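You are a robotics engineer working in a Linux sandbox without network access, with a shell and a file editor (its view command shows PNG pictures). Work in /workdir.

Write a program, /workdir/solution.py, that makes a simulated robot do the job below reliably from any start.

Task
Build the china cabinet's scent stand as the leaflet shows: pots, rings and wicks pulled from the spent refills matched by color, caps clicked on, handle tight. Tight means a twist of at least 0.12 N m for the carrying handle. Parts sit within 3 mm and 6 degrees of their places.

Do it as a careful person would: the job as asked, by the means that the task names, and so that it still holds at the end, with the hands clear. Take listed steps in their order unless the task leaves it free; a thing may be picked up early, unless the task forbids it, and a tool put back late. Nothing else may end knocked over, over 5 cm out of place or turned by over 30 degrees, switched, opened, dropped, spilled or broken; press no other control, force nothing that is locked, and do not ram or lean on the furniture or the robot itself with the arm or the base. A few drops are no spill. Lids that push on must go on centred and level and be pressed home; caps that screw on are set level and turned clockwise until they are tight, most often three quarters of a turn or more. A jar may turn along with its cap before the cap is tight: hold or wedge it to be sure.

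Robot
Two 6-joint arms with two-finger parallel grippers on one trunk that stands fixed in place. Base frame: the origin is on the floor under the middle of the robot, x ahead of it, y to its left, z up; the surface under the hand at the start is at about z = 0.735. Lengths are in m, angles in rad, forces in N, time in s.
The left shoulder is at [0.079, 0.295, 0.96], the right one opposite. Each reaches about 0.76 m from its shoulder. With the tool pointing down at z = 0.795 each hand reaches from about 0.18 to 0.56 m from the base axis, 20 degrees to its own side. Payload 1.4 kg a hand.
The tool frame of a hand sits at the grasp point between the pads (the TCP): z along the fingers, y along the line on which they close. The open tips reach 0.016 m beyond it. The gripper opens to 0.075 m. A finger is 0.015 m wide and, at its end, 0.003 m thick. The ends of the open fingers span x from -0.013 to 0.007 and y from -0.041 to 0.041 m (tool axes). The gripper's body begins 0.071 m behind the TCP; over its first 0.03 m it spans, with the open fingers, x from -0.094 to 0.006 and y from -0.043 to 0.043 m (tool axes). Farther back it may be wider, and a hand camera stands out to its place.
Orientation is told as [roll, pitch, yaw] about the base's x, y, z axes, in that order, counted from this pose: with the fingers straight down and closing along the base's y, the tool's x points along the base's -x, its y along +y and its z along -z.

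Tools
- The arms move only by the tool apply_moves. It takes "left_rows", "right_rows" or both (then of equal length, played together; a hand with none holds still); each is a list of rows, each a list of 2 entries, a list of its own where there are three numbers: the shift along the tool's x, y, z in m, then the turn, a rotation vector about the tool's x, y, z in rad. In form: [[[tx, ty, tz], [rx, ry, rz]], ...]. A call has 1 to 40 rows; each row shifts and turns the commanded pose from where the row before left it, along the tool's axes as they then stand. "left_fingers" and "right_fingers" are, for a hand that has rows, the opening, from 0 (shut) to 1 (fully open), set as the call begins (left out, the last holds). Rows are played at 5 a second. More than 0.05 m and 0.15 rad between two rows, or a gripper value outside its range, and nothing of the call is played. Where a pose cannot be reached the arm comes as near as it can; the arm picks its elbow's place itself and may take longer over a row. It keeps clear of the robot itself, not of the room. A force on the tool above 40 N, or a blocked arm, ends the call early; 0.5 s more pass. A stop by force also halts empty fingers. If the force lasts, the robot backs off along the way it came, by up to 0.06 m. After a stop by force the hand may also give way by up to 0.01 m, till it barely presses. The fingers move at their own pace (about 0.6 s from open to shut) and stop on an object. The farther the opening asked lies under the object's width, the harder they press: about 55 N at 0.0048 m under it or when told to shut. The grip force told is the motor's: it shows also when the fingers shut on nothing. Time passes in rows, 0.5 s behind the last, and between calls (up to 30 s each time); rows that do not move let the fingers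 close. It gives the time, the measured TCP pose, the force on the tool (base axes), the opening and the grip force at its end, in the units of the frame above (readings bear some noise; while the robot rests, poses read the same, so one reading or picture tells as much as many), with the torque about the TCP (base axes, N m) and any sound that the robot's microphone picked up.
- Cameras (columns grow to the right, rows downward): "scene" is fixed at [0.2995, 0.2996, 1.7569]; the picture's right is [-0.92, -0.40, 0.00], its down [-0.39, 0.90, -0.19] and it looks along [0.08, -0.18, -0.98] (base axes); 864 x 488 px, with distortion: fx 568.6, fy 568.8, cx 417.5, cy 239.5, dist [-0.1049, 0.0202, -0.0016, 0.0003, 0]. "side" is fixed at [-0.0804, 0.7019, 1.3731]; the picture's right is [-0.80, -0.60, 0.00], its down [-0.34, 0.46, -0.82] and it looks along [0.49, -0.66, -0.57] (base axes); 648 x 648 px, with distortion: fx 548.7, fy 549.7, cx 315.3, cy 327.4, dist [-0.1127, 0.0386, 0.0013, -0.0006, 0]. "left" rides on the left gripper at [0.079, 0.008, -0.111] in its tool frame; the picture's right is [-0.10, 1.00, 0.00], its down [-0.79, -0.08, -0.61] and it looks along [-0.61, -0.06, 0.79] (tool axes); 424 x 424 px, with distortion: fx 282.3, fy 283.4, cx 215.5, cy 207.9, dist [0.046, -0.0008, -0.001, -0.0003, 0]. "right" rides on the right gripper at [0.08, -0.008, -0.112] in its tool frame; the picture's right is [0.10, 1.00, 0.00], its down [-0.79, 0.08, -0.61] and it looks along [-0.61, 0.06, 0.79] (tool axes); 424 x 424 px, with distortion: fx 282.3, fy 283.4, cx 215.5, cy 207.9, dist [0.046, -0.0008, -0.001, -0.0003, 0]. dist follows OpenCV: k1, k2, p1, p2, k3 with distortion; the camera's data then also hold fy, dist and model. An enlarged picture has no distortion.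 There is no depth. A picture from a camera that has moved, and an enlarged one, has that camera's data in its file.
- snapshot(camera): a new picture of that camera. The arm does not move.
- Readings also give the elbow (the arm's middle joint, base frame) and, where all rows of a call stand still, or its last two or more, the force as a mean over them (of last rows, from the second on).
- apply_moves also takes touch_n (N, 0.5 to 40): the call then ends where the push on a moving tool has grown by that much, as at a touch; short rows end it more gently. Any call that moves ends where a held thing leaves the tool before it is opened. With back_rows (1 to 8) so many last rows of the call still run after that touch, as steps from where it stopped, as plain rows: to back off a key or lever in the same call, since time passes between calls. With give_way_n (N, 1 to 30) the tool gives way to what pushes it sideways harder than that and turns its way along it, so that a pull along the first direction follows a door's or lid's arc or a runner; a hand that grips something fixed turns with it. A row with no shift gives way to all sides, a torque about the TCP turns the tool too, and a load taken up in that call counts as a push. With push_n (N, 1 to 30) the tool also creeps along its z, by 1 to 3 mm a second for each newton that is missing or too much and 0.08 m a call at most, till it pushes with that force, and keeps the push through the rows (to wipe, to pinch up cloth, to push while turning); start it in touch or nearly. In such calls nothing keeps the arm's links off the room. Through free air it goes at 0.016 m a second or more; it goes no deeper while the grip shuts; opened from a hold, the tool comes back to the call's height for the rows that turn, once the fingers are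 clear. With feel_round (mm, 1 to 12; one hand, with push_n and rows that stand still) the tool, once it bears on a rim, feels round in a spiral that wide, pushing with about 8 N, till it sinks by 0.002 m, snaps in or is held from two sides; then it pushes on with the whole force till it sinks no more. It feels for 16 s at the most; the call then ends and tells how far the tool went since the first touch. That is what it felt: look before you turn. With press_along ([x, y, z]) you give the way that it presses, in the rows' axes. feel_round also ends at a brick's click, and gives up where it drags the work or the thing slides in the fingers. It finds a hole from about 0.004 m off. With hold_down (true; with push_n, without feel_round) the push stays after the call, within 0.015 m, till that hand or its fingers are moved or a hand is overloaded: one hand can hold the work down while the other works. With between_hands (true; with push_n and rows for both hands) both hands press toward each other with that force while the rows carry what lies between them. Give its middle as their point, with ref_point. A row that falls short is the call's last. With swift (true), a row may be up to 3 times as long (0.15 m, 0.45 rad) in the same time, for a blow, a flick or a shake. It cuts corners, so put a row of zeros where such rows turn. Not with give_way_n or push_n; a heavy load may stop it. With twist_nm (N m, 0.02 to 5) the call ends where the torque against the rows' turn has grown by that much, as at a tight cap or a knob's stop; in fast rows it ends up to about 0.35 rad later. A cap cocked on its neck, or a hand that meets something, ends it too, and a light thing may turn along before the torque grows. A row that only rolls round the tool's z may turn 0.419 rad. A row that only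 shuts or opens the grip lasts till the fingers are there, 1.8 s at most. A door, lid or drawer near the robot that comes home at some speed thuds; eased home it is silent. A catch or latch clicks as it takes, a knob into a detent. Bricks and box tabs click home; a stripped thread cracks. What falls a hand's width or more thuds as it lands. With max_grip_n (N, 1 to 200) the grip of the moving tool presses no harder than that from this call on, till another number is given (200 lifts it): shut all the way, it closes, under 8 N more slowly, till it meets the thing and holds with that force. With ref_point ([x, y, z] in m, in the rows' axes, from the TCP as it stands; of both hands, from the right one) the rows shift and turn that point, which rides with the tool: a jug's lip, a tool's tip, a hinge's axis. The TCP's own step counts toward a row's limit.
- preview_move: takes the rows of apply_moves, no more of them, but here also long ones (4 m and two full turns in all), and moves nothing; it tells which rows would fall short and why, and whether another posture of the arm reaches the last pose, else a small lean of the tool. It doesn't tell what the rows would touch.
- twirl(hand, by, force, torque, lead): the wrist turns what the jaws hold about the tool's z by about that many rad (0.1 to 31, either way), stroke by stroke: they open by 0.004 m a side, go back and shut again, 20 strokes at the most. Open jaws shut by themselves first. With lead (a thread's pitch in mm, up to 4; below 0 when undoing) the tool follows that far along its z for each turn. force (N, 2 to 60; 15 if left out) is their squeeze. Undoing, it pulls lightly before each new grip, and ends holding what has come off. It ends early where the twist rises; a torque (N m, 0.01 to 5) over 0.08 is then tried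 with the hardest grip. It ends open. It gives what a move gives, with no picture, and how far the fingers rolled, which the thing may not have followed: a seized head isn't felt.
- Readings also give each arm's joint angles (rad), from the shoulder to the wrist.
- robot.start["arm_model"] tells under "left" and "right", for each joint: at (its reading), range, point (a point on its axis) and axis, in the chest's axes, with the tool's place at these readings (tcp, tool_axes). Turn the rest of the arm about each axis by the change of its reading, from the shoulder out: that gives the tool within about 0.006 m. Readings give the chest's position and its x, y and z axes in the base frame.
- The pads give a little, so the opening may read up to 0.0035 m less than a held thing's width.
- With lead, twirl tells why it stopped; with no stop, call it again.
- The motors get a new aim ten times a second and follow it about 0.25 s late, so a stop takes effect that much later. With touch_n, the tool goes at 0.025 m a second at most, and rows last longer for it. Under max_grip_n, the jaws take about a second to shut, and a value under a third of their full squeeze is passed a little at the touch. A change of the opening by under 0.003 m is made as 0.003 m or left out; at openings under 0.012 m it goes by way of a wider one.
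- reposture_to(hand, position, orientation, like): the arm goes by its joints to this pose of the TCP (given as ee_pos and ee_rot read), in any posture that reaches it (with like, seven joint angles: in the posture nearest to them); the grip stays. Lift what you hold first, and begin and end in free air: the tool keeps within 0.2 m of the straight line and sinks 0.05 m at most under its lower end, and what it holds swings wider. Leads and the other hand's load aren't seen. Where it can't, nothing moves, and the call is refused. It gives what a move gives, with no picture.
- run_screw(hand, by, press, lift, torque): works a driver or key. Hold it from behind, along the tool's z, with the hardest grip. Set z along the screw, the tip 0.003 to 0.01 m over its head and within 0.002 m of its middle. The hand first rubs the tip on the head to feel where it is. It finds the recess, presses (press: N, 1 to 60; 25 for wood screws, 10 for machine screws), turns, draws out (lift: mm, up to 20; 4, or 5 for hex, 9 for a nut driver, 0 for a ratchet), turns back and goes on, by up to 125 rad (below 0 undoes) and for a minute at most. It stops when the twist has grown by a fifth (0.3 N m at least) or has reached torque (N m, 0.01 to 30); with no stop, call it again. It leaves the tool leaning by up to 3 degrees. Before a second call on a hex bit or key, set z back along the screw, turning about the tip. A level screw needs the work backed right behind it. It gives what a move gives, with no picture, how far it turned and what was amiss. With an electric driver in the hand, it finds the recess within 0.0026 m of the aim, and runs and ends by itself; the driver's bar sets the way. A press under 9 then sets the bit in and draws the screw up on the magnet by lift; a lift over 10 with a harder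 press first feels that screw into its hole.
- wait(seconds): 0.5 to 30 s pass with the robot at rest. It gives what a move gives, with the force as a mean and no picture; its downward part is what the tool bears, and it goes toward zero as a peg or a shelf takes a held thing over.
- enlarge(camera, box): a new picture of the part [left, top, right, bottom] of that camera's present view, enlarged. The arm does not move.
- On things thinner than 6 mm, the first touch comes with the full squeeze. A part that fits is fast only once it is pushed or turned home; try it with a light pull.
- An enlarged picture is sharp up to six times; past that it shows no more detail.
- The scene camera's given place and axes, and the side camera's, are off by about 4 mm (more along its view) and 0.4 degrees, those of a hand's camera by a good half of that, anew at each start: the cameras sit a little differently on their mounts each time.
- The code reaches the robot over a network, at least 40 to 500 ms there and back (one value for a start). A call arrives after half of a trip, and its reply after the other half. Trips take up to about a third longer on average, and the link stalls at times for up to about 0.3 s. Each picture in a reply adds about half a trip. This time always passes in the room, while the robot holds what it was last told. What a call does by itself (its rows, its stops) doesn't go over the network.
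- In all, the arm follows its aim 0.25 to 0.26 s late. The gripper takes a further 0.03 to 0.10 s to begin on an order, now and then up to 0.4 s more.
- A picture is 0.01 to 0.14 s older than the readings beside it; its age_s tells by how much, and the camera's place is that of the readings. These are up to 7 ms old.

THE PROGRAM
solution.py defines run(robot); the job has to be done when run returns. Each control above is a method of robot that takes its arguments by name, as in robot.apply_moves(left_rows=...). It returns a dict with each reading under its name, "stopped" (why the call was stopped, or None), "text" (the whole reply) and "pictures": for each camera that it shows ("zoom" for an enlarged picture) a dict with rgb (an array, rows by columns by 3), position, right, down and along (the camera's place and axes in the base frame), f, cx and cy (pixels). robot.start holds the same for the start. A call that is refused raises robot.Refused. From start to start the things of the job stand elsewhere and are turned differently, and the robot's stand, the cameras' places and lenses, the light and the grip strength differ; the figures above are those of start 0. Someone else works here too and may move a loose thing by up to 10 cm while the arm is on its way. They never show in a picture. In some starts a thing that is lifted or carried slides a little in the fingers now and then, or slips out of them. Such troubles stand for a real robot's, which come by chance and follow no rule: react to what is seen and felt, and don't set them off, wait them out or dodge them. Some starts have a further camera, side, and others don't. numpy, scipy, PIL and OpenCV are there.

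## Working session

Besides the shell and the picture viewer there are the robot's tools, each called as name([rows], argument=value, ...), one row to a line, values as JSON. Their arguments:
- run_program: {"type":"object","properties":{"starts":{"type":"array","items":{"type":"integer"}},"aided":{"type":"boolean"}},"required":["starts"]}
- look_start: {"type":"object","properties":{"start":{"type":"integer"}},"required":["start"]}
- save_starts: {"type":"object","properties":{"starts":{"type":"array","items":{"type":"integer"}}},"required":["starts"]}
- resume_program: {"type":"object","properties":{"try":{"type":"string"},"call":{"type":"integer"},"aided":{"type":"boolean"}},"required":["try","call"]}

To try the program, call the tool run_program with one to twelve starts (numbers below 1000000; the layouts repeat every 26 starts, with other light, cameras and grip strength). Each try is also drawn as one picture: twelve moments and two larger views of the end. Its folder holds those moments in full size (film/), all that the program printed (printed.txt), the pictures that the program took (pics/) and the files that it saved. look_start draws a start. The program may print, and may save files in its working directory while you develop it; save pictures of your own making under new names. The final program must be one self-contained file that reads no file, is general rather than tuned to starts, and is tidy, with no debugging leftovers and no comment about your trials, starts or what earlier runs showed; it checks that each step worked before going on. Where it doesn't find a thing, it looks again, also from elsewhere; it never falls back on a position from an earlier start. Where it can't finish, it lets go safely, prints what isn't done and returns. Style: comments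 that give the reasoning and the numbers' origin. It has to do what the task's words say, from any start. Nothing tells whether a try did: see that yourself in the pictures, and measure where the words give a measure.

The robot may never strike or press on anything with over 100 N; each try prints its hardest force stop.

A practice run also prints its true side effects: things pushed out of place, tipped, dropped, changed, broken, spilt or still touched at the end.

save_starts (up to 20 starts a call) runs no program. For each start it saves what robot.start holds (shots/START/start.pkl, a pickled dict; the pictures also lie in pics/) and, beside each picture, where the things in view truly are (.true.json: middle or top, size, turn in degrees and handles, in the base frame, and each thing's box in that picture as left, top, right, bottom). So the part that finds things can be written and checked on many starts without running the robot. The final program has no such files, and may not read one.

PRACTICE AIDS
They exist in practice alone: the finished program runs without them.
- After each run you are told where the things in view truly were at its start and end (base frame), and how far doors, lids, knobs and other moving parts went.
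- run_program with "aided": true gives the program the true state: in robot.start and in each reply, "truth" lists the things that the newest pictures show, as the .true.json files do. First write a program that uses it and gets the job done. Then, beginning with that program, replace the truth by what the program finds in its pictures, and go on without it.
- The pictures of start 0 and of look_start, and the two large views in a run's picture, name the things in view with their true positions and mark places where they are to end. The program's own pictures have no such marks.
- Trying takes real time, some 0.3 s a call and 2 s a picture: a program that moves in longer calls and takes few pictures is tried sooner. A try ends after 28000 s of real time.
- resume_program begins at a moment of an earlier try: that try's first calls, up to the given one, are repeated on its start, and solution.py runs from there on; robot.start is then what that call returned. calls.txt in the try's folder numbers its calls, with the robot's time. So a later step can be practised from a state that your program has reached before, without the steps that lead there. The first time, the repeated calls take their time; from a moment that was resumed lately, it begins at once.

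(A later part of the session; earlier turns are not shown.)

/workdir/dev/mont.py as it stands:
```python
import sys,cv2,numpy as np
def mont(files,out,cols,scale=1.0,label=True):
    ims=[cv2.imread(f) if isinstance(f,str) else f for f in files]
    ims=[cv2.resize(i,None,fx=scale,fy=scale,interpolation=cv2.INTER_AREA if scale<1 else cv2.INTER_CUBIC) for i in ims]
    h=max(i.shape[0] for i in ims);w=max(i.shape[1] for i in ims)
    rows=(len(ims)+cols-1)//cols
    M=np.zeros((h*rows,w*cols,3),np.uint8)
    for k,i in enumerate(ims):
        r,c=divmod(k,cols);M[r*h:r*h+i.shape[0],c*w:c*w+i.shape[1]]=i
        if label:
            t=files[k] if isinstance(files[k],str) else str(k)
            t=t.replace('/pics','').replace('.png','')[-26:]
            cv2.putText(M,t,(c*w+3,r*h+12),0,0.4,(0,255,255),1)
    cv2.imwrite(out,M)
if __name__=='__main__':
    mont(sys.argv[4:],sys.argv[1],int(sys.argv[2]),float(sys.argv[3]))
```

```bash
cd /workdir; ls runs/003_start5 runs/003_start5/pics runs/003_start5/film; head -c 3000 runs/003_start5/printed.txt; cat runs/003_start5/calls.txt; python3 dev/mont.py pics/m1.png 3 0.75 runs/003_start5/pics/00[1-9]_*.png;  python3 dev/mont.py pics/m2.png 3 0.9 runs/003_start5/pics/01[0-6]_*.png; python3 dev/mont.py pics/m3.png 2 1 runs/003_start5/pics/01[7-9]_*.png runs/003_start5/pics/020*.png
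```

```text
runs/003_start5:
calls.txt
film
film.png
pics
printed.txt
solution.py

runs/003_start5/film:
00_0s.png
01_0s.png
02_0s.png
03_5s.png
04_5s.png
05_5s.png
06_5s.png
07_5s.png
08_5s.png
09_10s.png
10_10s.png
11_10s.png

runs/003_start5/pics:
000_left.json
000_left.png
000_right.json
000_right.png
000_scene.json
000_scene.png
000_side.json
000_side.png
001_zoom.json
001_zoom.png
002_zoom.json
002_zoom.png
003_zoom.json
003_zoom.png
004_zoom.json
004_zoom.png
005_zoom.json
005_zoom.png
006_zoom.json
006_zoom.png
007_zoom.json
007_zoom.png
008_zoom.json
008_zoom.png
009_zoom.json
009_zoom.png
010_zoom.json
010_zoom.png
011_zoom.json
011_zoom.png
012_zoom.json
012_zoom.png
014_zoom.json
014_zoom.png
015_zoom.json
015_zoom.png
016_zoom.json
016_zoom.png
017_zoom.json
017_zoom.png
018_zoom.json
018_zoom.png
019_zoom.json
019_zoom.png
020_zoom.json
020_zoom.png
021_zoom.json
021_zoom.png
022_zoom.json
022_zoom.png
dict_keys(['stopped', 'text', 't', 'left_ee_pos', 'left_ee_rot', 'left_wrist_force', 'left_ft_torque', 'left_width', 'left_gripper_force', 'left_joint angles', 'left_elbow', 'right_ee_pos', 'right_ee_rot', 'right_wrist_force', 'right_ft_torque', 'right_width', 'right_gripper_force', 'right_joint angles', 'right_elbow', 'chest position', 'chest axes', 'truth', 'pictures', 'arm_model'])
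[{'name': 'yellow scent pot', 'centre': [0.368, -0.119, 0.773], 'size': [0.043, 0.043, 0.061], 'yaw': 162.0, 'tilt': 0, 'foot_top_z': [0.743, 0.804]}, {'name': 'yellow wick', 'centre': [0.365, 0.282, 0.788], 'size': [0.007, 0.007, 0.08], 'yaw': -99.0, 'tilt': 0, 'foot_top_z': [0.748, 0.828]}, {'name': 'purple scent pot', 'centre': [0.337, 0.189, 0.773], 'size': [0.043, 0.043, 0.061], 'yaw': 101.0, 'tilt': 0, 'foot_top_z': [0.743, 0.804]}, {'name': 'purple wick', 'centre': [0.365, -0.188, 0.788], 'size': [0.007, 0.007, 0.08], 'yaw': -93.0, 'tilt': 0, 'foot_top_z': [0.748, 0.828]}, {'name': 'red scent pot', 'centre': [0.473, -0.069, 0.773], 'size': [0.043, 0.043, 0.061], 'yaw': -84.0, 'tilt': 0, 'foot_top_z': [0.743, 0.804]}, {'name': 'red wick', 'centre': [0.44, 0.377, 0.788], 'size': [0.007, 0.007, 0.08], 'yaw': -87.0, 'tilt': 0, 'foot_top_z': [0.748, 0.828]}, {'name': 'green scent pot', 'centre': [0.434, 0.17, 0.773], 'size': [0.043, 0.043, 0.061], 'yaw': 146.0, 'tilt': 0, 'foot_top_z': [0.743, 0.804]}, {'name': 'green wick', 'centre': [0.44, -0.283, 0.788], 'size': [0.007, 0.007, 0.08], 'yaw': -81.0, 'tilt': 0, 'foot_top_z': [0.748, 0.828]}, {'name': 'pierced cap', 'centre': [0.497, 0.189, 0.759], 'size': [0.033, 0.033, 0.042], 'yaw': 103.0, 'tilt': 90, 'foot_top_z': [0.743, 0.776]}, {'name': 'pierced cap', 'centre': [0.606, -0.034, 0.759], 'size': [0.033, 0.033, 0.042], 'yaw': 100.0, 'tilt': 90, 'foot_top_z': [0.743, 0.776]}, {'name': 'pierced cap', 'centre': [0.58, 0.276, 0.759], 'size': [0.033, 0.033, 0.042], 'yaw': 156.0, 'tilt': 90, 'foot_top_z': [0.743, 0.776]}, {'name': 'pierced cap', 'centre': [0.552, -0.176, 0.759], 'size': [0.033, 0.033, 0.042], 'yaw': -153.0, 'tilt': 90, 'foot_top_z': [0.743, 0.776]}, {'name': 'carrying handle', 'centre': [0.565, 0.047, 0.808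], 'size': [0.029, 0.029, 0.13], 'yaw': 0.0, 'tilt': 0, 'foot_top_z': [0.743, 0.873]}, {'name': 'lilac refill bottle', 'centre': [0.365, -0.188, 0.773], 'size': [0.042, 0.041, 0.061], 'yaw': -93.0, 'tilt': 0, 'foot_top_z': [0.743, 0.804]}, {'name': 'cherry refill bottle', 'centre': [0.44, 0.377, 0.773], 'size': [0.042, 0.041, 0.061], 'yaw': -87.0, 'tilt': 0, 'foot_top_z': [0.743, 0.804]}, {'name': 'lemon refill bottle', 'centre': [0.365, 0.282, 0.773], 'size': [0.042, 0.041, 0.061], 'yaw': -99.0, 'tilt': 0, 'foot_top_z': [0.743, 0.804]}]
scene yellow scent pot {'position': array([0.3251, 0.2106, 1.7833]), 'right': array([-0.8772, -0.4801,  0.    ]), 'down': array([-0.4708,  0.8603, -0.1955]), 'along': array([ 0.0939, -0.1715, -0.9807]), 'f': 3774.7, 'cx': 3.4, 'cy': 630.9, 'age_s': 0.051, 'rgb': (481 0.2 s enlarge
2 0.7 s enlarge
3 1.1 s enlarge
4 1.6 s enlarge
5 2.0 s enlarge
6 2.5 s enlarge
7 3.0 s enlarge
8 3.5 s enlarge
9 3.9 s enlarge
10 4.4 s enlarge
11 4.9 s enlarge
12 5.3 s enlarge
13 5.8 s enlarge
14 6.3 s enlarge
15 6.7 s enlarge
16 7.2 s enlarge
17 7.7 s enlarge
18 8.1 s enlarge
19 8.6 s enlarge
20 9.1 s enlarge
21 9.5 s enlarge
```

View /workdir/pics/m1.png

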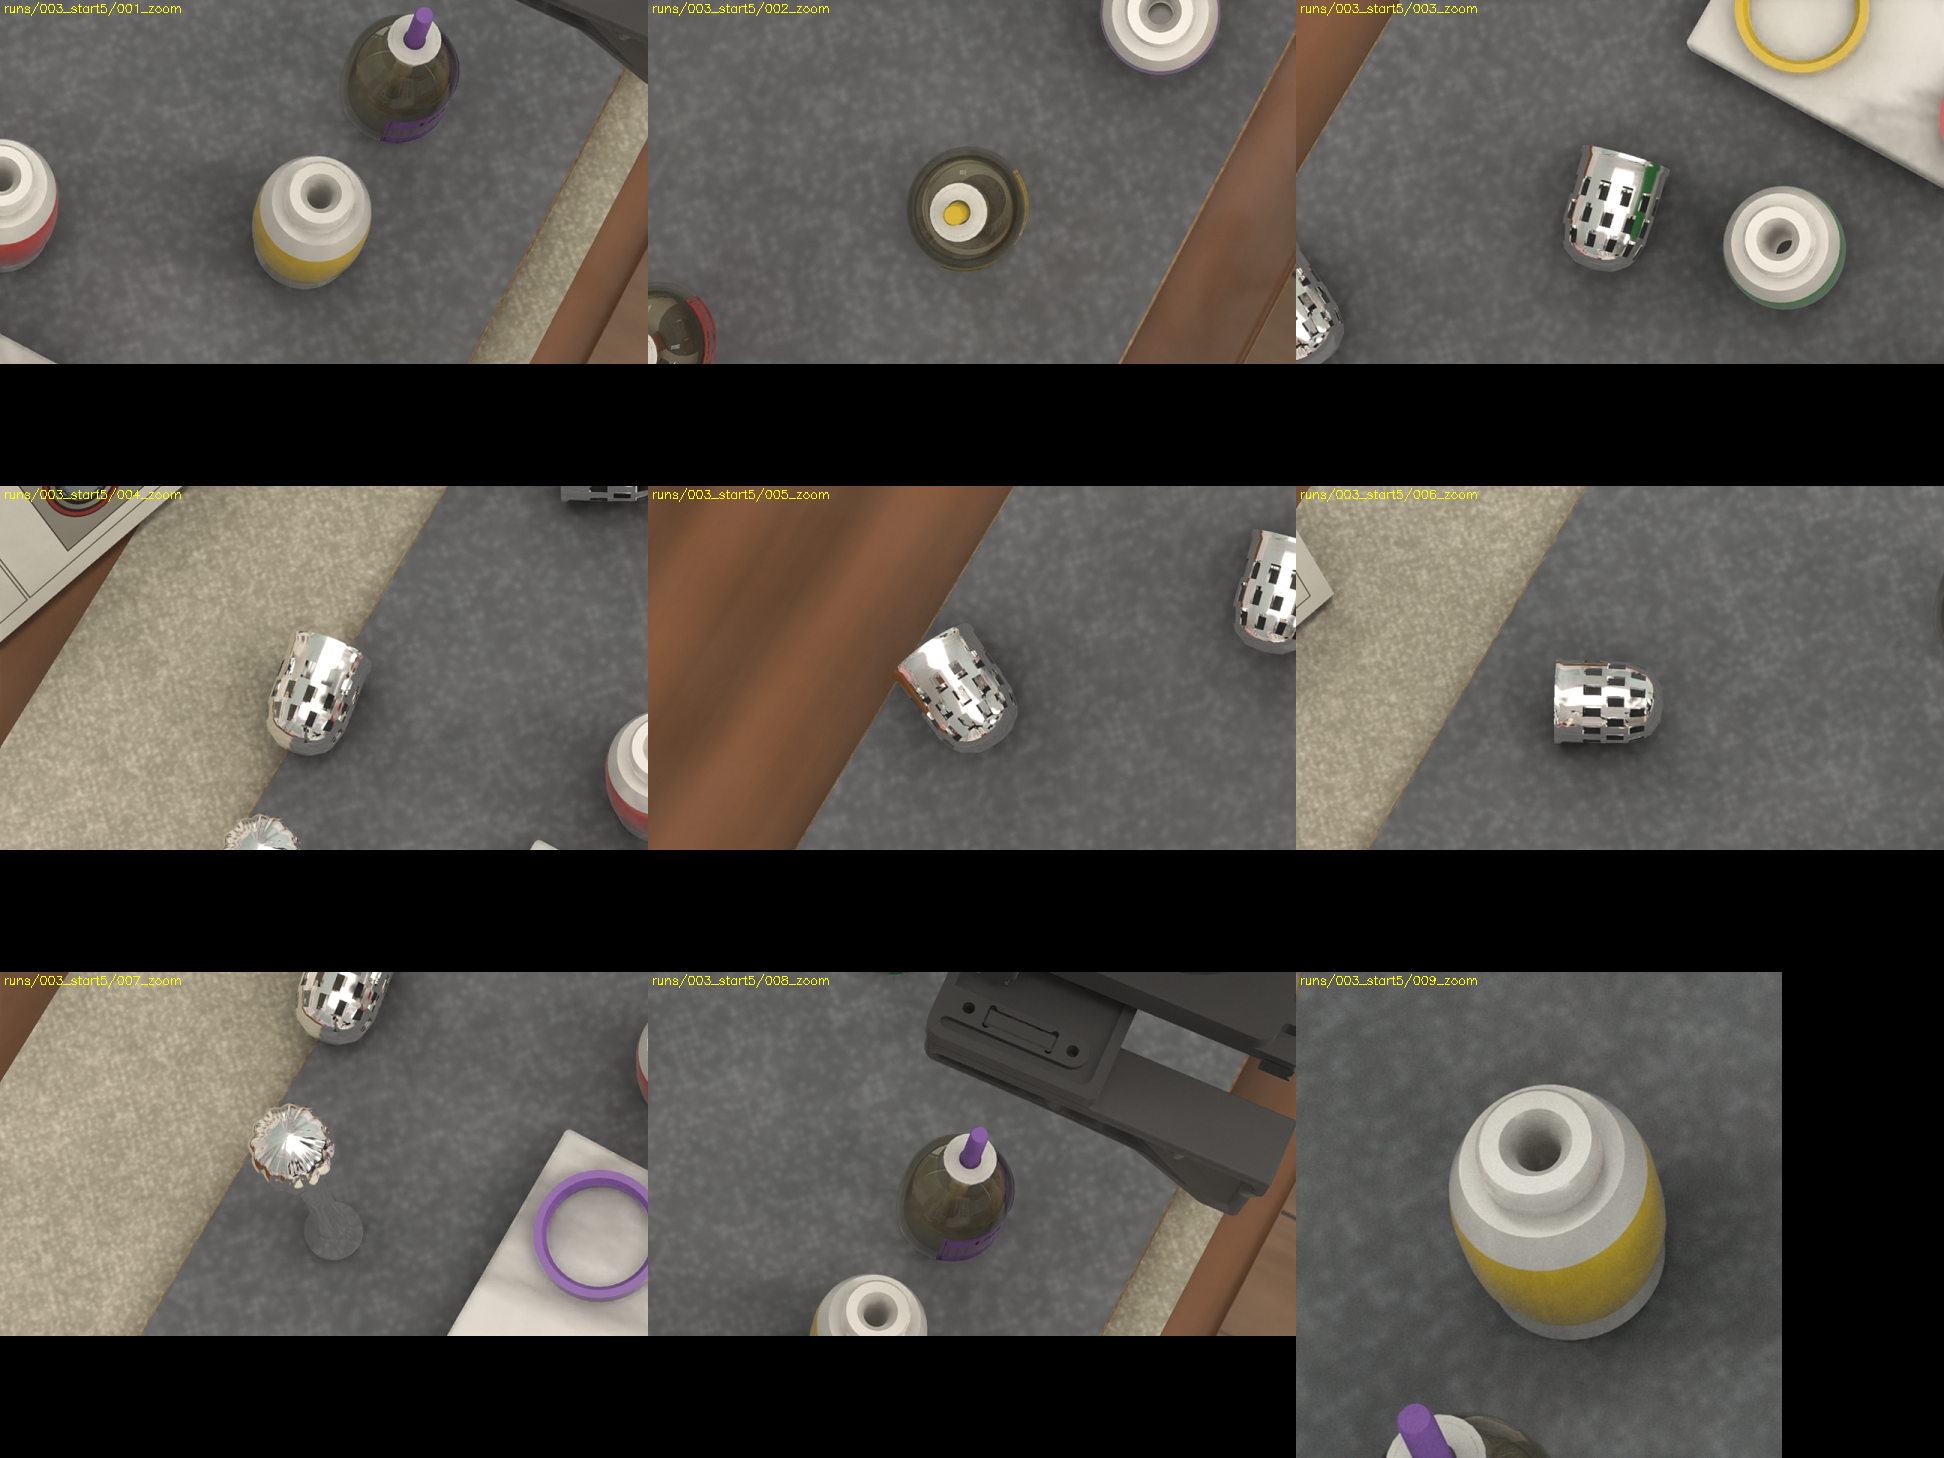

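View /workdir/pics/m2.png

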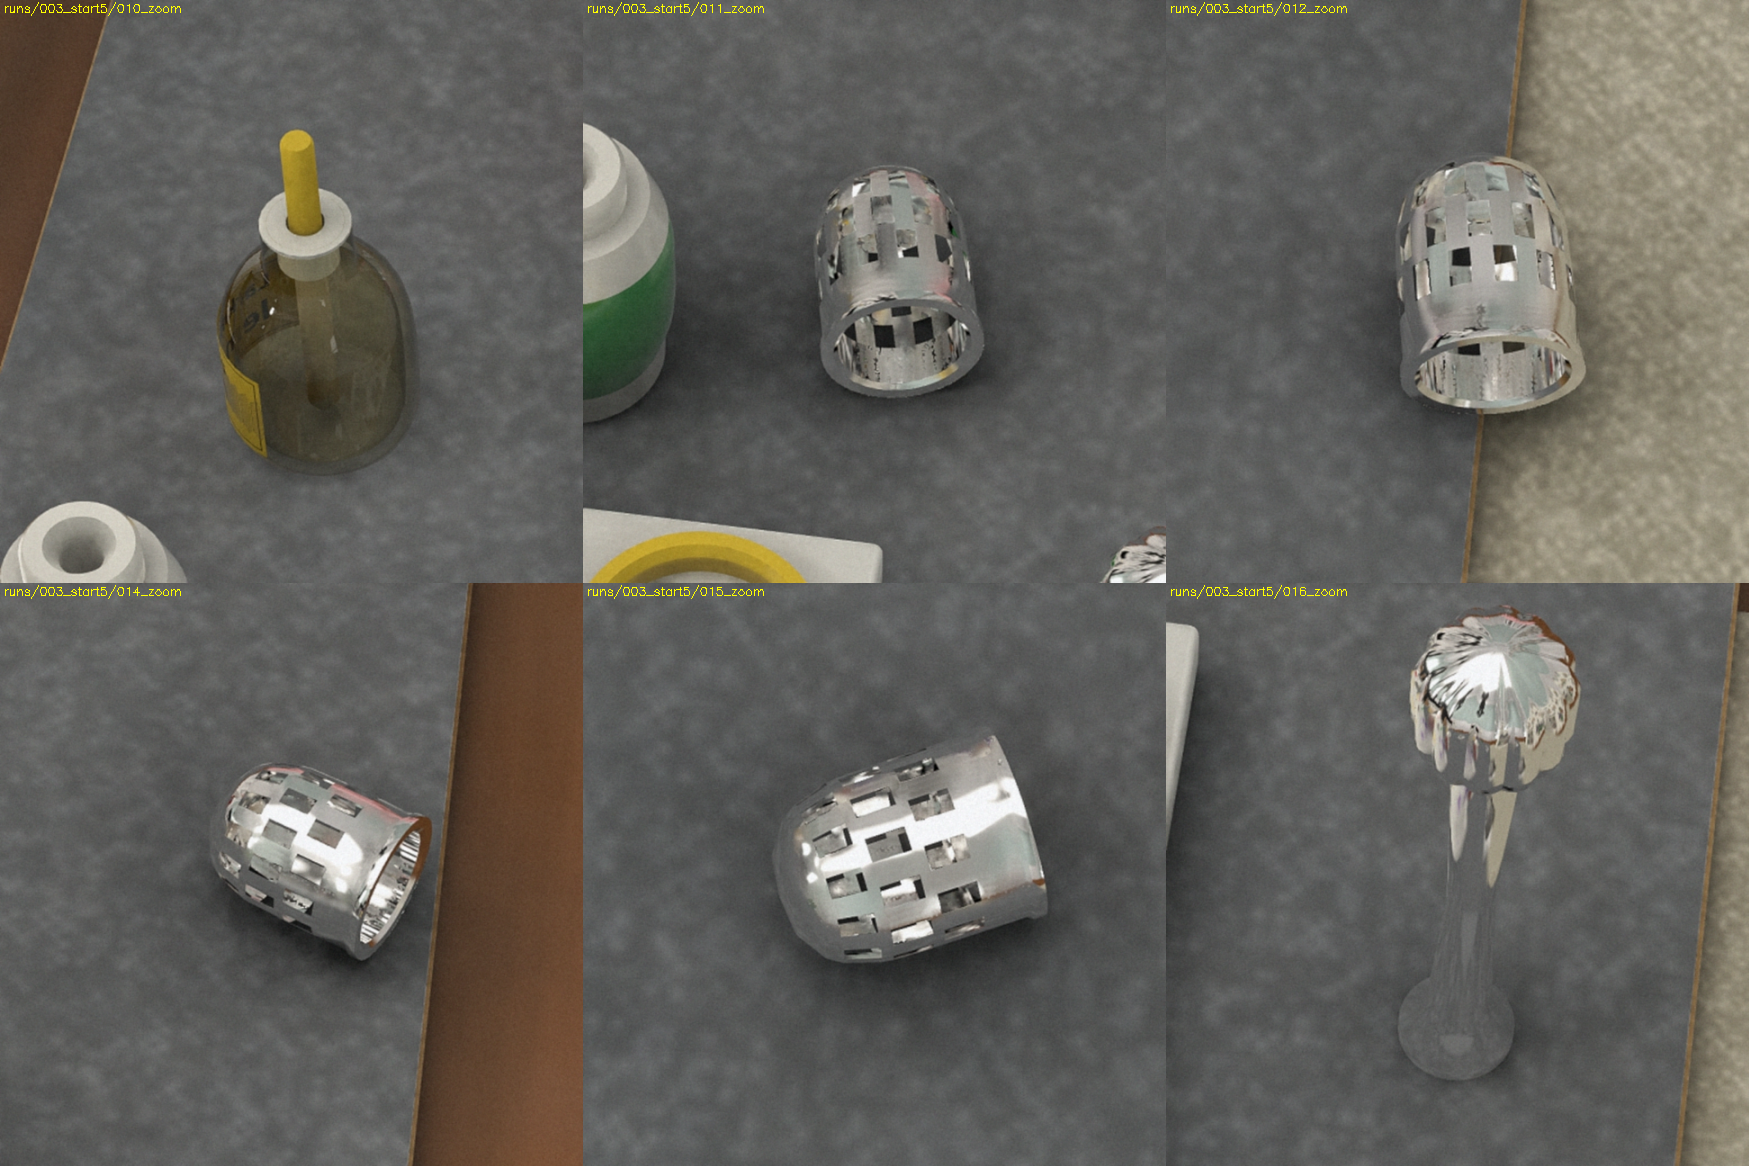

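View /workdir/pics/m3.png

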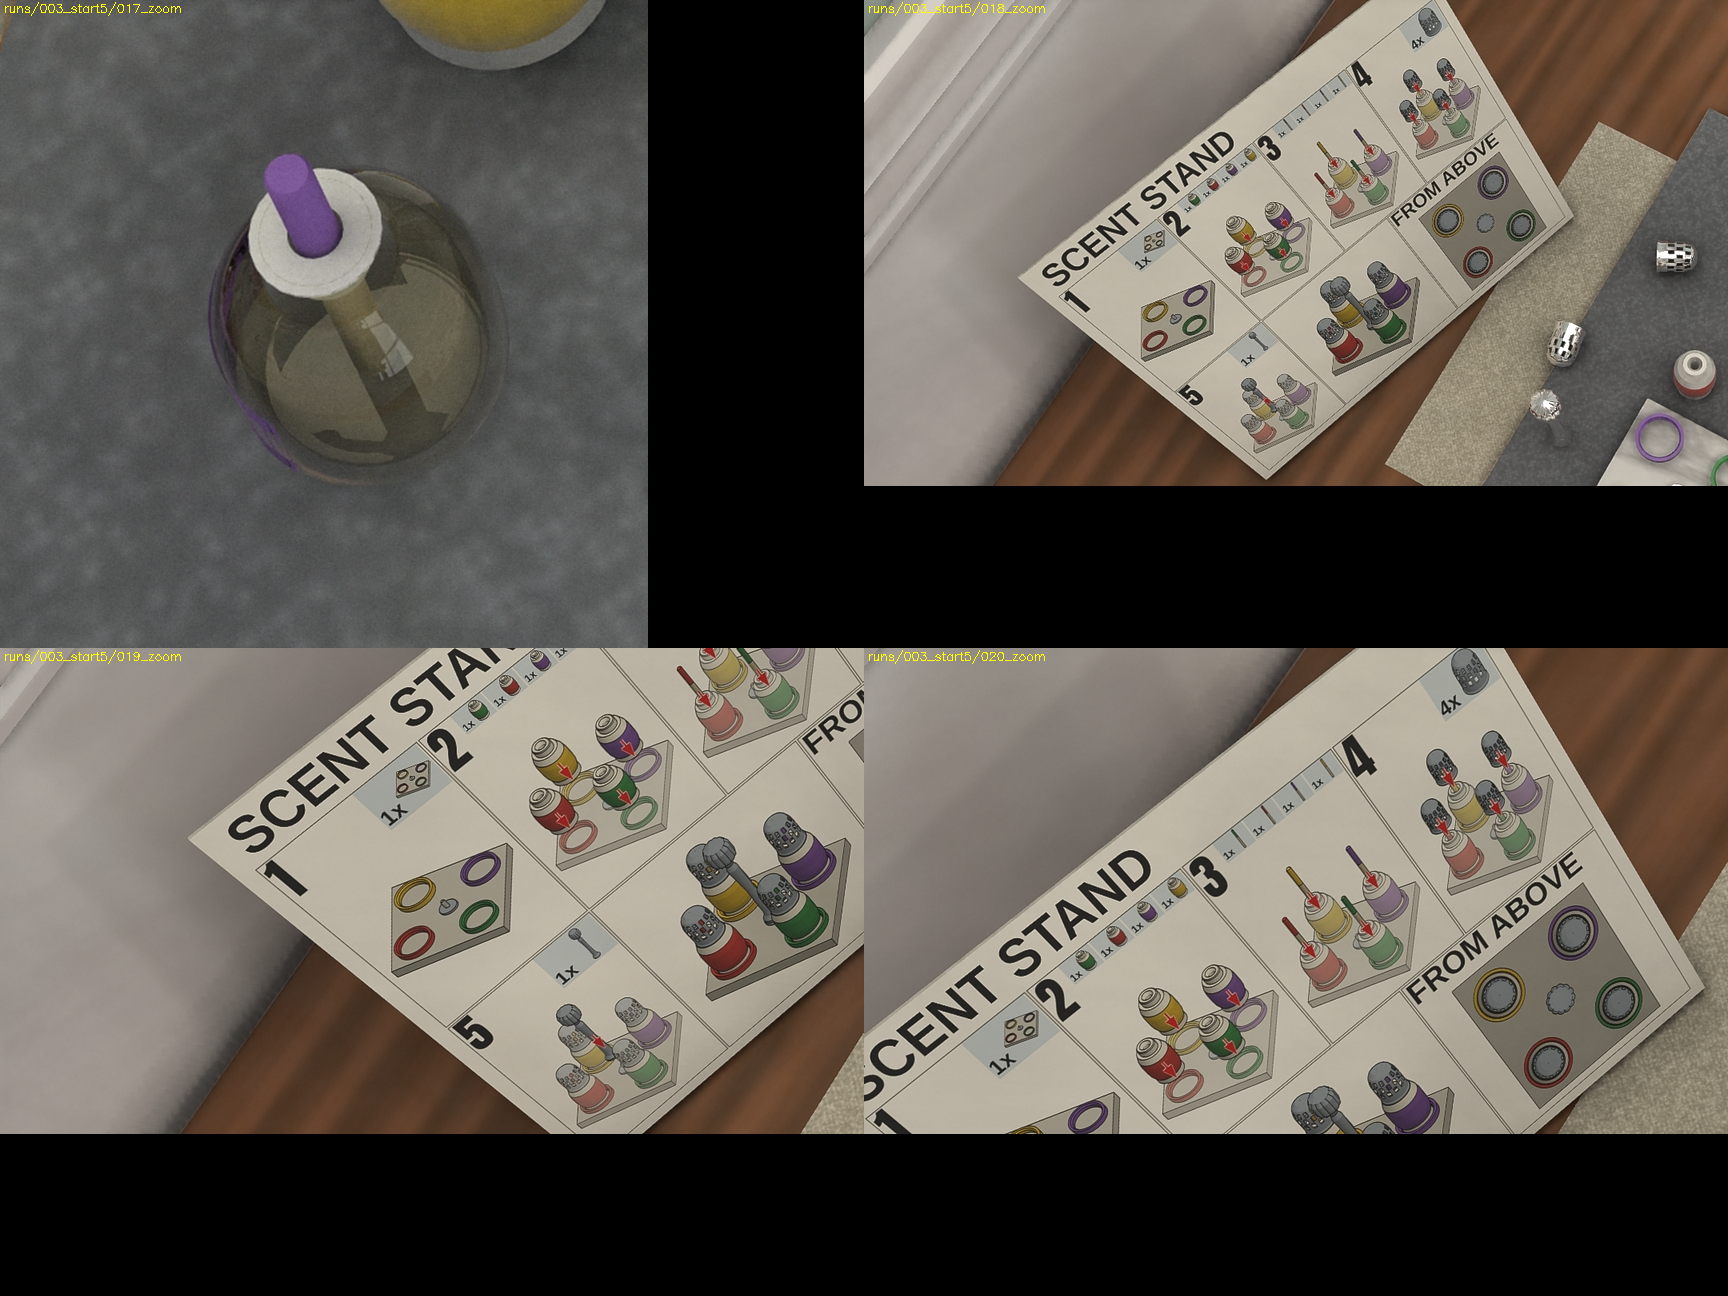

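```bash
cd /workdir; cat > dev/lay.py <<'E'
import json,glob,pickle,numpy as np,cv2
def truth(s):
    th={}
    for f in glob.glob(f'/workdir/shots/{s}/pics/*.true.json'):
        for t in json.load(open(f))['things']:
            th[(t['name'],tuple(t['centre']))]=t
    return list(th.values())
if __name__=='__main__':
  for s in range(26):
    T=truth(s); d=pickle.load(open(f'/workdir/shots/{s}/start.pkl','rb'))
    h=[t for t in T if 'handle' in t['name']][0]['centre']
    print(s,'h',h[:2],'caps',[(t['centre'][0],t['centre'][1],round(t['centre'][2]*1000),int(t['yaw'])) for t in T if 'cap' in t['name']],'cam',np.round(d['pictures']['scene']['position'],2),int(d['pictures']['scene']['f']),'side' in d['pictures'])
  P=np.array([t['centre'][:2] for s in range(26) for t in truth(s) if 'pot' in t['name']]);print(P.min(0),P.max(0))
  P=np.array([d[k+'_ee_pos'] for s in range(26) for d in [pickle.load(open(f'/workdir/shots/{s}/start.pkl','rb'))] for k in('left','right')]);print(P[::2].min(0),P[::2].max(0),P[1::2].min(0),P[1::2].max(0))
E
python3 dev/lay.py
python3 - <<'E'
import pickle,numpy as np,cv2,sys
sys.path.insert(0,'dev')
from mont import mont
ims=[]
for s in range(26):
    d=pickle.load(open(f'shots/{s}/start.pkl','rb'));c=d['pictures']['scene']
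    X,Y=np.meshgrid(np.arange(0.85,0.2,-0.0025),np.arange(0.6,-0.55,-0.0025),indexing='ij')
    P=np.stack([X,Y,X*0+0.75],-1)-c['position']
    x,y,z=P@c['right'],P@c['down'],P@c['along'];x/=z;y/=z;r=x*x+y*y;k=1+c['dist'][0]*r+c['dist'][1]*r*r
    ims.append(cv2.remap(c['rgb'][...,::-1].copy(),(c['f']*x*k+c['cx']).astype('f4'),(c['fy']*y*k+c['cy']).astype('f4'),cv2.INTER_LINEAR))
mont(ims,'pics/m1.png',4)
E
```

```text
0 h [0.565, 0.147] caps [(0.497, 0.281, 759, 100), (0.505, -0.007, 759, -8), (0.541, 0.37, 759, -106), (0.476, -0.076, 759, 26)] cam [0.3  0.3  1.76] 568 True
1 h [0.565, 0.097] caps [(0.524, 0.226, 759, 46), (0.573, 0.023, 759, -27), (0.496, 0.289, 759, 0), (0.574, -0.09, 759, 27)] cam [0.48 0.08 1.83] 372 True
2 h [0.565, -0.053] caps [(0.47, 0.136, 759, -96), (0.635, -0.127, 751, 95), (0.576, 0.176, 759, -105), (0.596, -0.265, 759, 174)] cam [0.63 0.02 1.83] 537 True
3 h [0.565, 0.047] caps [(0.578, 0.201, 759, -76), (0.54, -0.054, 759, 157), (0.489, 0.239, 759, -86), (0.579, -0.19, 759, 61)] cam [0.62 0.14 1.72] 447 True
4 h [0.565, -0.003] caps [(0.545, 0.127, 764, 0), (0.561, -0.058, 759, -113), (0.645, 0.126, 751, -42), (0.524, -0.216, 759, -69)] cam [ 0.61 -0.06  1.72] 556 True
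5 h [0.565, 0.047] caps [(0.497, 0.189, 759, 103), (0.606, -0.034, 759, 100), (0.58, 0.276, 759, 156), (0.552, -0.176, 759, -153)] cam [0.33 0.21 1.78] 561 True
6 h [0.565, 0.097] caps [(0.545, 0.227, 764, 0), (0.563, -0.051, 759, 91), (0.588, 0.303, 759, 159), (0.56, -0.184, 759, -1)] cam [0.21 0.05 1.8 ] 371 True
7 h [0.565, 0.147] caps [(0.605, 0.332, 759, 93), (0.553, 0.099, 759, 170), (0.516, 0.349, 759, 180), (0.651, -0.002, 751, 61)] cam [0.7  0.17 1.72] 509 True
8 h [0.565, 0.047] caps [(0.597, 0.194, 759, -6), (0.492, -0.067, 759, 7), (0.6, 0.292, 759, -30), (0.565, -0.213, 759, -39)] cam [0.24 0.09 1.83] 482 True
9 h [0.615, 0.047] caps [(0.718, 0.242, 751, 35), (0.727, -0.058, 751, -149), (0.634, 0.291, 759, 170), (0.642, -0.149, 759, -154)] cam [0.31 0.12 1.83] 562 True
10 h [0.565, 0.147] caps [(0.571, 0.286, 759, -166), (0.655, 0.069, 751, 18), (0.643, 0.362, 751, 7), (0.505, -0.069, 759, -54)] cam [0.66 0.49 2.05] 595 True
11 h [0.565, 0.097] caps [(0.606, 0.265, 759, 45), (0.607, -0.052, 759, 38), (0.601, 0.35, 759, 99), (0.588, -0.11, 759, 159)] cam [0.14 0.24 1.8 ] 617 True
12 h [0.515, -0.003] caps [(0.538, 0.138, 759, -2), (0.593, -0.079, 751, 12), (0.465, 0.162, 759, -99), (0.515, -0.239, 759, 138)] cam [-0.    0.09  1.8 ] 617 True
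13 h [0.665, 0.047] caps [(0.645, 0.177, 764, 0), (0.608, -0.085, 759, -8), (0.598, 0.268, 759, -177), (0.62, -0.226, 759, 164)] cam [0.36 0.23 1.88] 617 True
14 h [0.565, 0.097] caps [(0.602, 0.213, 759, -96), (0.573, -0.011, 759, -146), (0.522, 0.335, 759, -148), (0.604, -0.093, 759, 116)] cam [0.69 0.1  2.09] 617 True
15 h [0.615, 0.047] caps [(0.626, 0.199, 759, 63), (0.637, -0.081, 759, 19), (0.641, 0.258, 759, 97), (0.559, -0.236, 759, -142)] cam [0.59 0.   1.87] 470 True
16 h [0.565, 0.147] caps [(0.586, 0.3, 759, -91), (0.59, 0.084, 759, -152), (0.514, 0.363, 759, -175), (0.496, -0.073, 759, 125)] cam [0.62 0.22 2.17] 596 True
17 h [0.565, 0.097] caps [(0.491, 0.28, 759, -157), (0.492, -0.053, 759, -146), (0.559, 0.314, 759, 13), (0.504, -0.163, 759, -147)] cam [0.63 0.37 1.73] 462 True
18 h [0.565, -0.003] caps [(0.533, 0.142, 759, 157), (0.658, 0.007, 751, -120), (0.694, 0.155, 751, 168), (0.571, -0.213, 759, 85)] cam [ 0.65 -0.01  1.78] 465 True
19 h [0.615, 0.097] caps [(0.725, 0.188, 751, 116), (0.614, -0.068, 759, -145), (0.567, 0.283, 759, 158), (0.629, -0.171, 759, -41)] cam [0.3  0.38 1.74] 574 True
20 h [0.615, 0.047] caps [(0.589, 0.202, 759, -32), (0.638, -0.043, 759, -139), (0.608, 0.28, 759, 153), (0.641, -0.175, 759, -152)] cam [0.51 0.09 1.78] 440 True
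21 h [0.565, 0.097] caps [(0.495, 0.262, 759, -8), (0.571, -0.003, 759, -12), (0.578, 0.332, 759, 163), (0.531, -0.172, 759, 135)] cam [0.23 0.26 1.78] 583 True
22 h [0.565, 0.097] caps [(0.545, 0.227, 764, 0), (0.555, -0.053, 759, -127), (0.545, 0.302, 764, 0), (0.627, -0.112, 756, -48)] cam [0.35 0.24 2.17] 617 True
23 h [0.565, 0.097] caps [(0.606, 0.288, 759, 53), (0.554, 0.023, 759, -111), (0.604, 0.337, 759, 171), (0.46, -0.109, 759, -100)] cam [0.64 0.16 2.17] 608 True
24 h [0.615, 0.147] caps [(0.611, 0.299, 759, 119), (0.641, 0.058, 759, 56), (0.732, 0.441, 751, -131), (0.588, -0.131, 759, -137)] cam [ 0.27 -0.    1.83] 507 True
25 h [0.615, 0.047] caps [(0.549, 0.181, 759, 132), (0.603, -0.043, 759, 166), (0.633, 0.275, 759, -48), (0.565, -0.225, 759, -15)] cam [ 0.25 -0.06  1.87] 417 True
[ 0.251 -0.198] [0.561 0.323]
[0.2265 0.0997 0.9652] [0.339  0.4977 1.0279] [ 0.2501 -0.4678  0.9656] [ 0.3432 -0.0265  1.0239]
```

View /workdir/pics/m1.png

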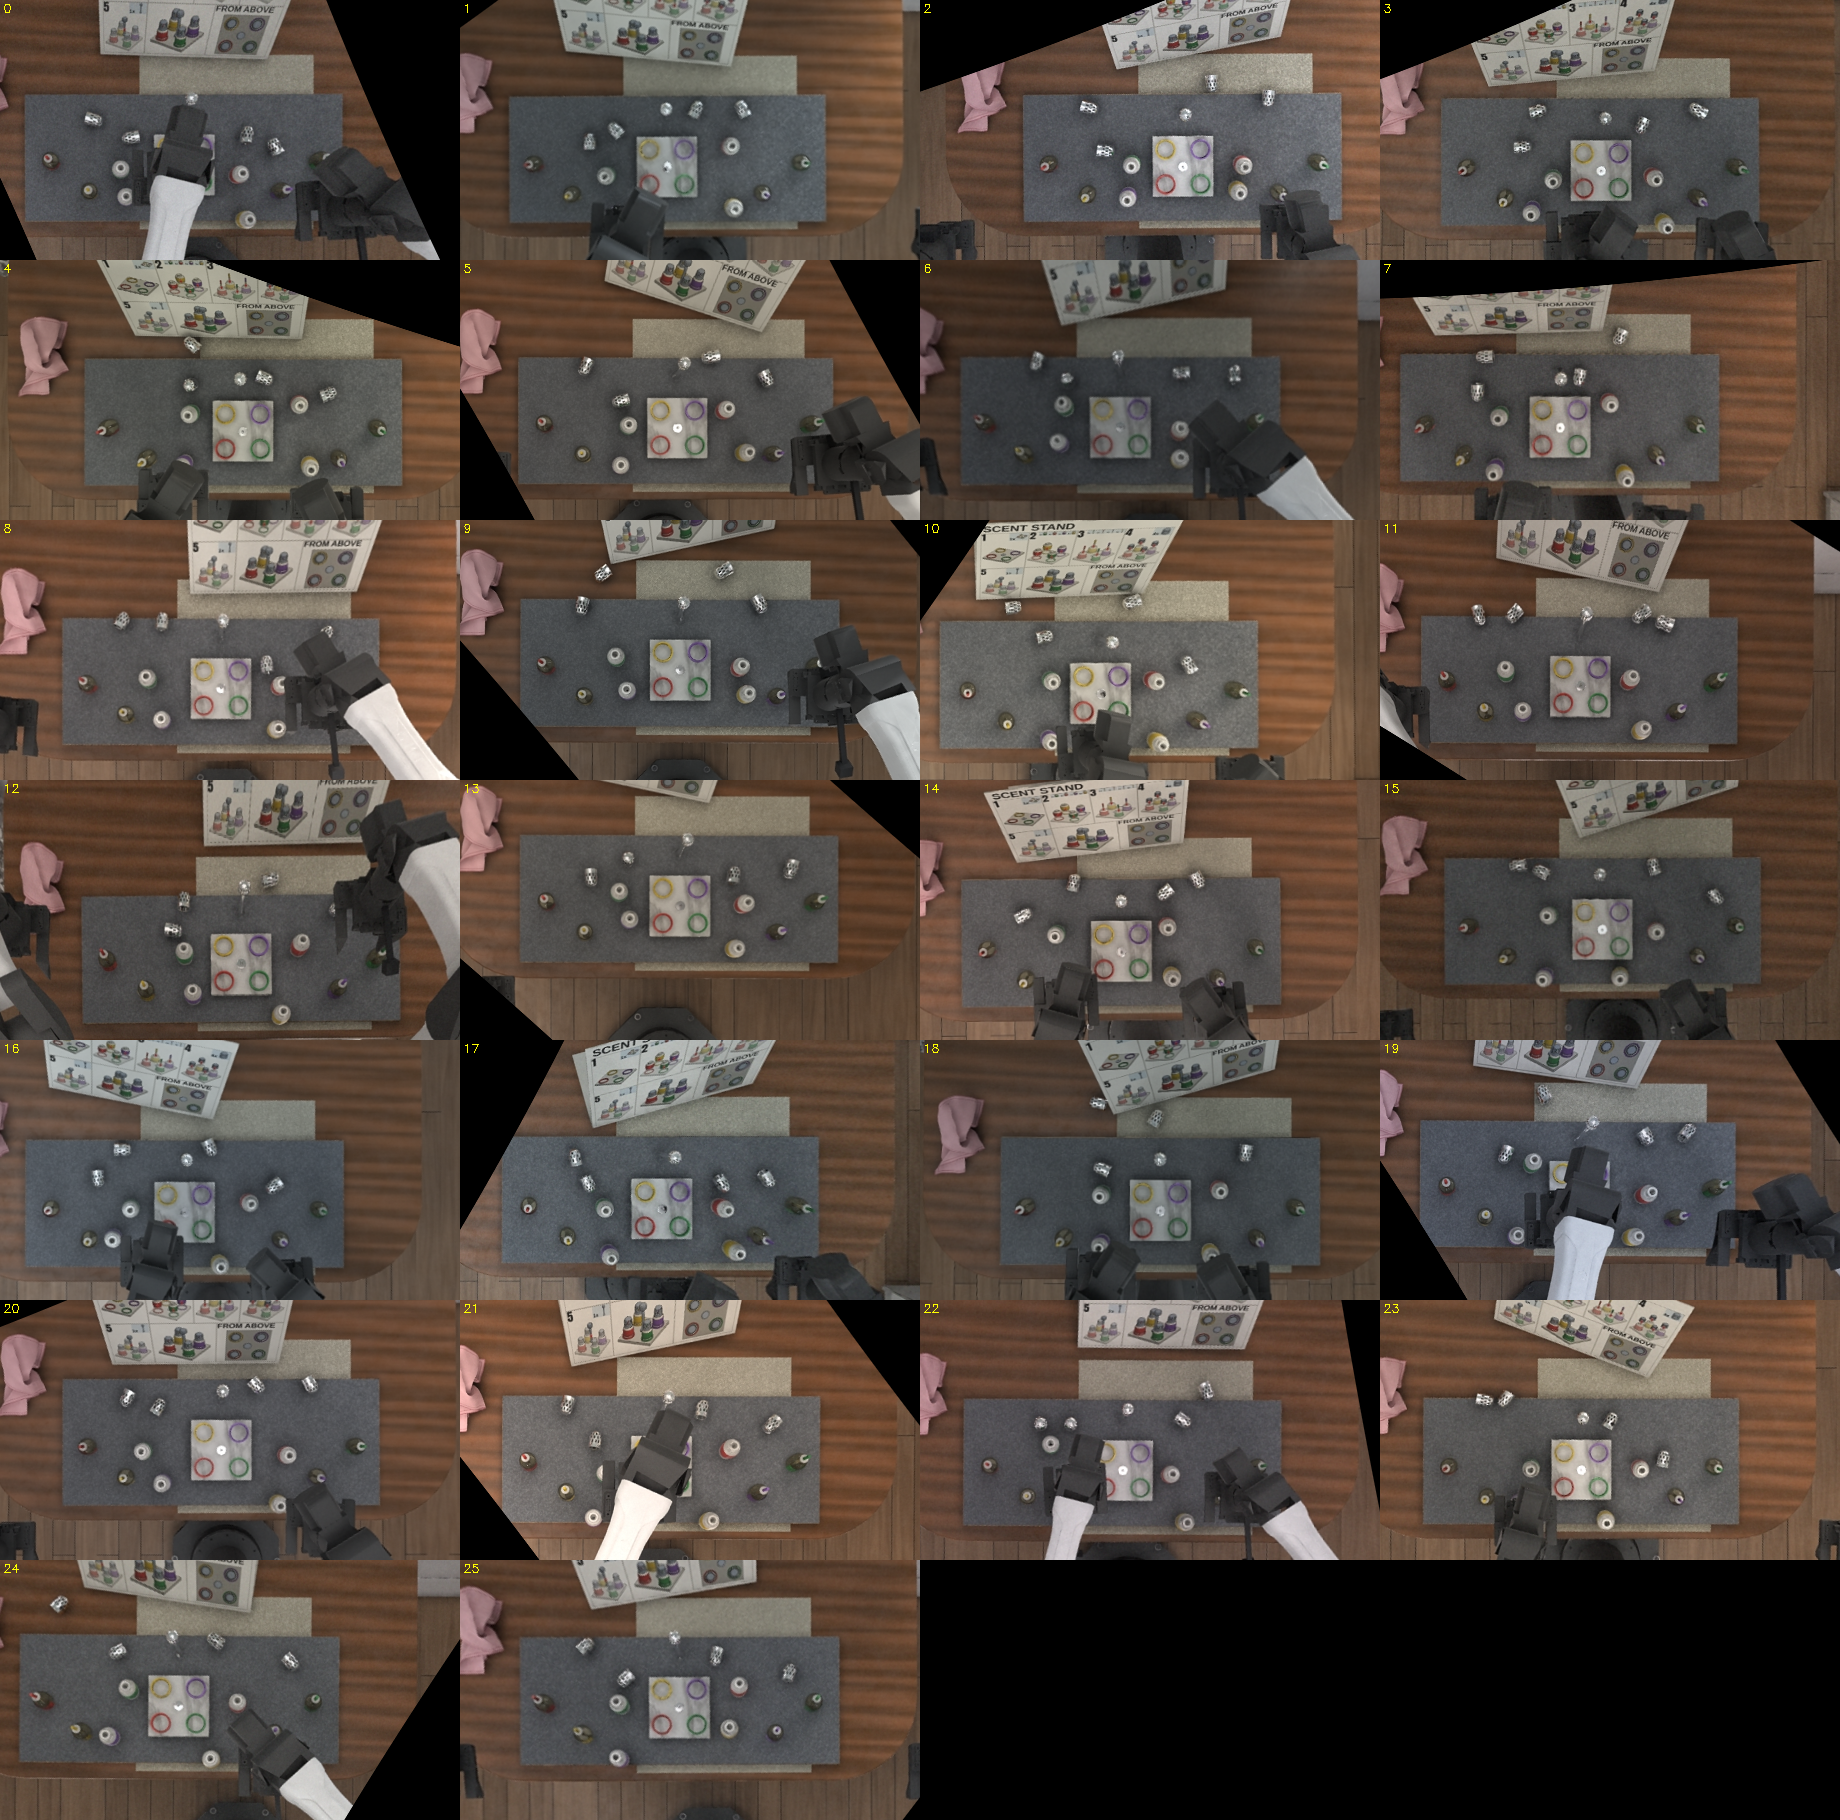

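```bash
cd /workdir; cat > dev/base.py <<'E'
import numpy as np, cv2, pickle, time
from scipy.spatial.transform import Rotation as Rot
R0=np.diag([-1.,1,-1])
def rv(v): return Rot.from_rotvec(v).as_matrix()
def lg(R): return Rot.from_matrix(R).as_rotvec()
def ori(roll=0,pitch=0,yaw=0): return Rot.from_euler('xyz',[roll,pitch,yaw]).as_matrix()@R0
np.set_printoptions(precision=4,suppress=True,linewidth=200)
LOG=[]
class H:
    def __init__(s,robot,n):
        s.r=robot;s.n=n;s.take(robot.start);s.cp,s.cR=s.p.copy(),s.R.copy()
    def take(s,r):
        n=s.n;s.p=np.array(r[n+'_ee_pos']);s.R=ori(*r[n+'_ee_rot']);s.q=np.array(r[n+'_joint angles']);s.F=np.array(r[n+'_wrist_force']);s.T=np.array(r[n+'_ft_torque']);s.w=r[n+'_width'];s.last=r
    def rows(s,p,R,step=0.04,ast=0.13,still=0):
        d=np.array(p)-s.cp;w=lg(s.cR.T@R);n=int(max(1,np.ceil(np.linalg.norm(d)/step),np.ceil(np.linalg.norm(w)/ast)))
        out=[];C=s.cR.copy()
        for i in range(n):
            out.append([(C.T@d/n).tolist(),(w/n).tolist()]);C=C@rv(w/n)
        return out+[[[0,0,0],[0,0,0]]]*still
    def go(s,p,R=None,step=0.04,ast=0.13,still=0,fingers=None,tag='',**k):
        R=s.cR if R is None else R
        rows=s.rows(p,R,step,ast,still)
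        while rows:
            a={s.n+'_rows':rows[:40]};rows=rows[40:]
            if fingers is not None:a[s.n+'_fingers']=fingers
            r=s.r.apply_moves(**a,**k)
            if r['stopped']: break
        s.cp,s.cR=np.array(p,float),R;s.take(r)
        print(tag,s.n,'t',r['t'],'cmd',s.cp,'err mm',np.round((s.p-s.cp)*1e3,1),'deg',np.round(np.degrees(lg(s.R@s.cR.T)),2),'F',s.F,'T',s.T,'w',s.w,r[s.n+'_gripper_force'],r['stopped'] or '')
        if r['stopped']: print(r['text'][:500])
        return r
def keep(tag,r,h=None):
    LOG.append(dict(tag=tag,r={k:v for k,v in r.items()},state=None if h is None else dict(n=h.n,p=h.p,R=h.R,q=h.q,cp=h.cp,cR=h.cR,w=h.w,F=h.F)))
def save(): pickle.dump(LOG,open('log.pkl','wb'))
def proj(c,P):
    P=np.asarray(P,float)-c['position']
    x,y,z=P@c['right'],P@c['down'],P@c['along']
    x,y=x/z,y/z
    d=c.get('dist',[0]*5);r2=x*x+y*y
    k=1+d[0]*r2+d[1]*r2*r2
    return np.stack([c['f']*(x*k+2*d[2]*x*y+d[3]*(r2+2*x*x))+c['cx'],c.get('fy',c['f'])*(y*k+d[2]*(r2+2*y*y)+2*d[3]*x*y)+c['cy']],-1)
def find(r,name): return [t for t in r['truth'] if name in t['name']]
E
cat > dev/e1.py <<'E'
def run(robot):
    s=robot.start; keep('start',s)
    L,Rr=H(robot,'left'),H(robot,'right')
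    t0=time.time()
    r=L.go([0.2,0.5,1.0]); print(r.keys(), r['text'], time.time()-t0, list(r['pictures']))
    r=Rr.go([0.2,-0.45,1.0])
    r=robot.snapshot(camera='scene'); keep('scene',r); print(r.keys(),r['text'])
    c=r['pictures']['scene']
    for x in (0.36,0.56):
        for y in (-0.2,0.05,0.3):
            u,v=proj(c,[x,y,0.743]);h=85
            keep('map',robot.enlarge(camera='scene',box=[int(u-h*1.77),int(v-h),int(u+h*1.77),int(v+h)]))
    u,v=proj(c,[0.43,0.047,0.75]);h=55
    keep('stand',robot.enlarge(camera='scene',box=[int(u-h),int(v-h),int(u+h),int(v+h)]))
    u,v=proj(s['pictures']['side'],[0.43,0.047,0.75]);h=65
    keep('standside',robot.enlarge(camera='side',box=[int(u-h),int(v-h),int(u+h),int(v+h)]))
    def pic(h,tag):
        r=robot.snapshot(camera=h.n);keep(tag,r,h)
    for p,o in [([0.43,0.25,0.92],(0,0,0)),([0.43,0.05,0.92],(0,0,0)),([0.43,0.05,0.86],(0,0,0)),([0.43,0.05,0.86],(0,0,-0.8)),([0.43,0.05,0.86],(0,0,-1.6)),([0.43,0.05,0.86],(0,0,0.6)),([0.43,0.05,0.86],(0,-0.6,-0.6)),([0.43,0.05,0.92],(0,0,0)),([0.58,0.25,0.85],(0,0,0)),([0.34,0.19,0.86],(0,0,0)),([0.36,0.28,0.86],(0,0,0))]:
        L.go(p,ori(*o)); pic(L,'hand')
    p=L.cp.copy()
    for d in [(1,0,0)]*5+[(-1,0,0)]*6+[(0,1,0)]*5+[(0,-1,0)]*6+[(0,0,1)]*5+[(0,0,-1)]*6:
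        p=p+np.array(d)*0.002; L.go(p,tag='small')
    L.go(p,still=5);L.go(p,fingers=0);pic(L,'shut');L.go(p,fingers=0.5);pic(L,'half')
    save()
E
cat dev/base.py dev/e1.py > solution.py
```

```text
(no output)
```

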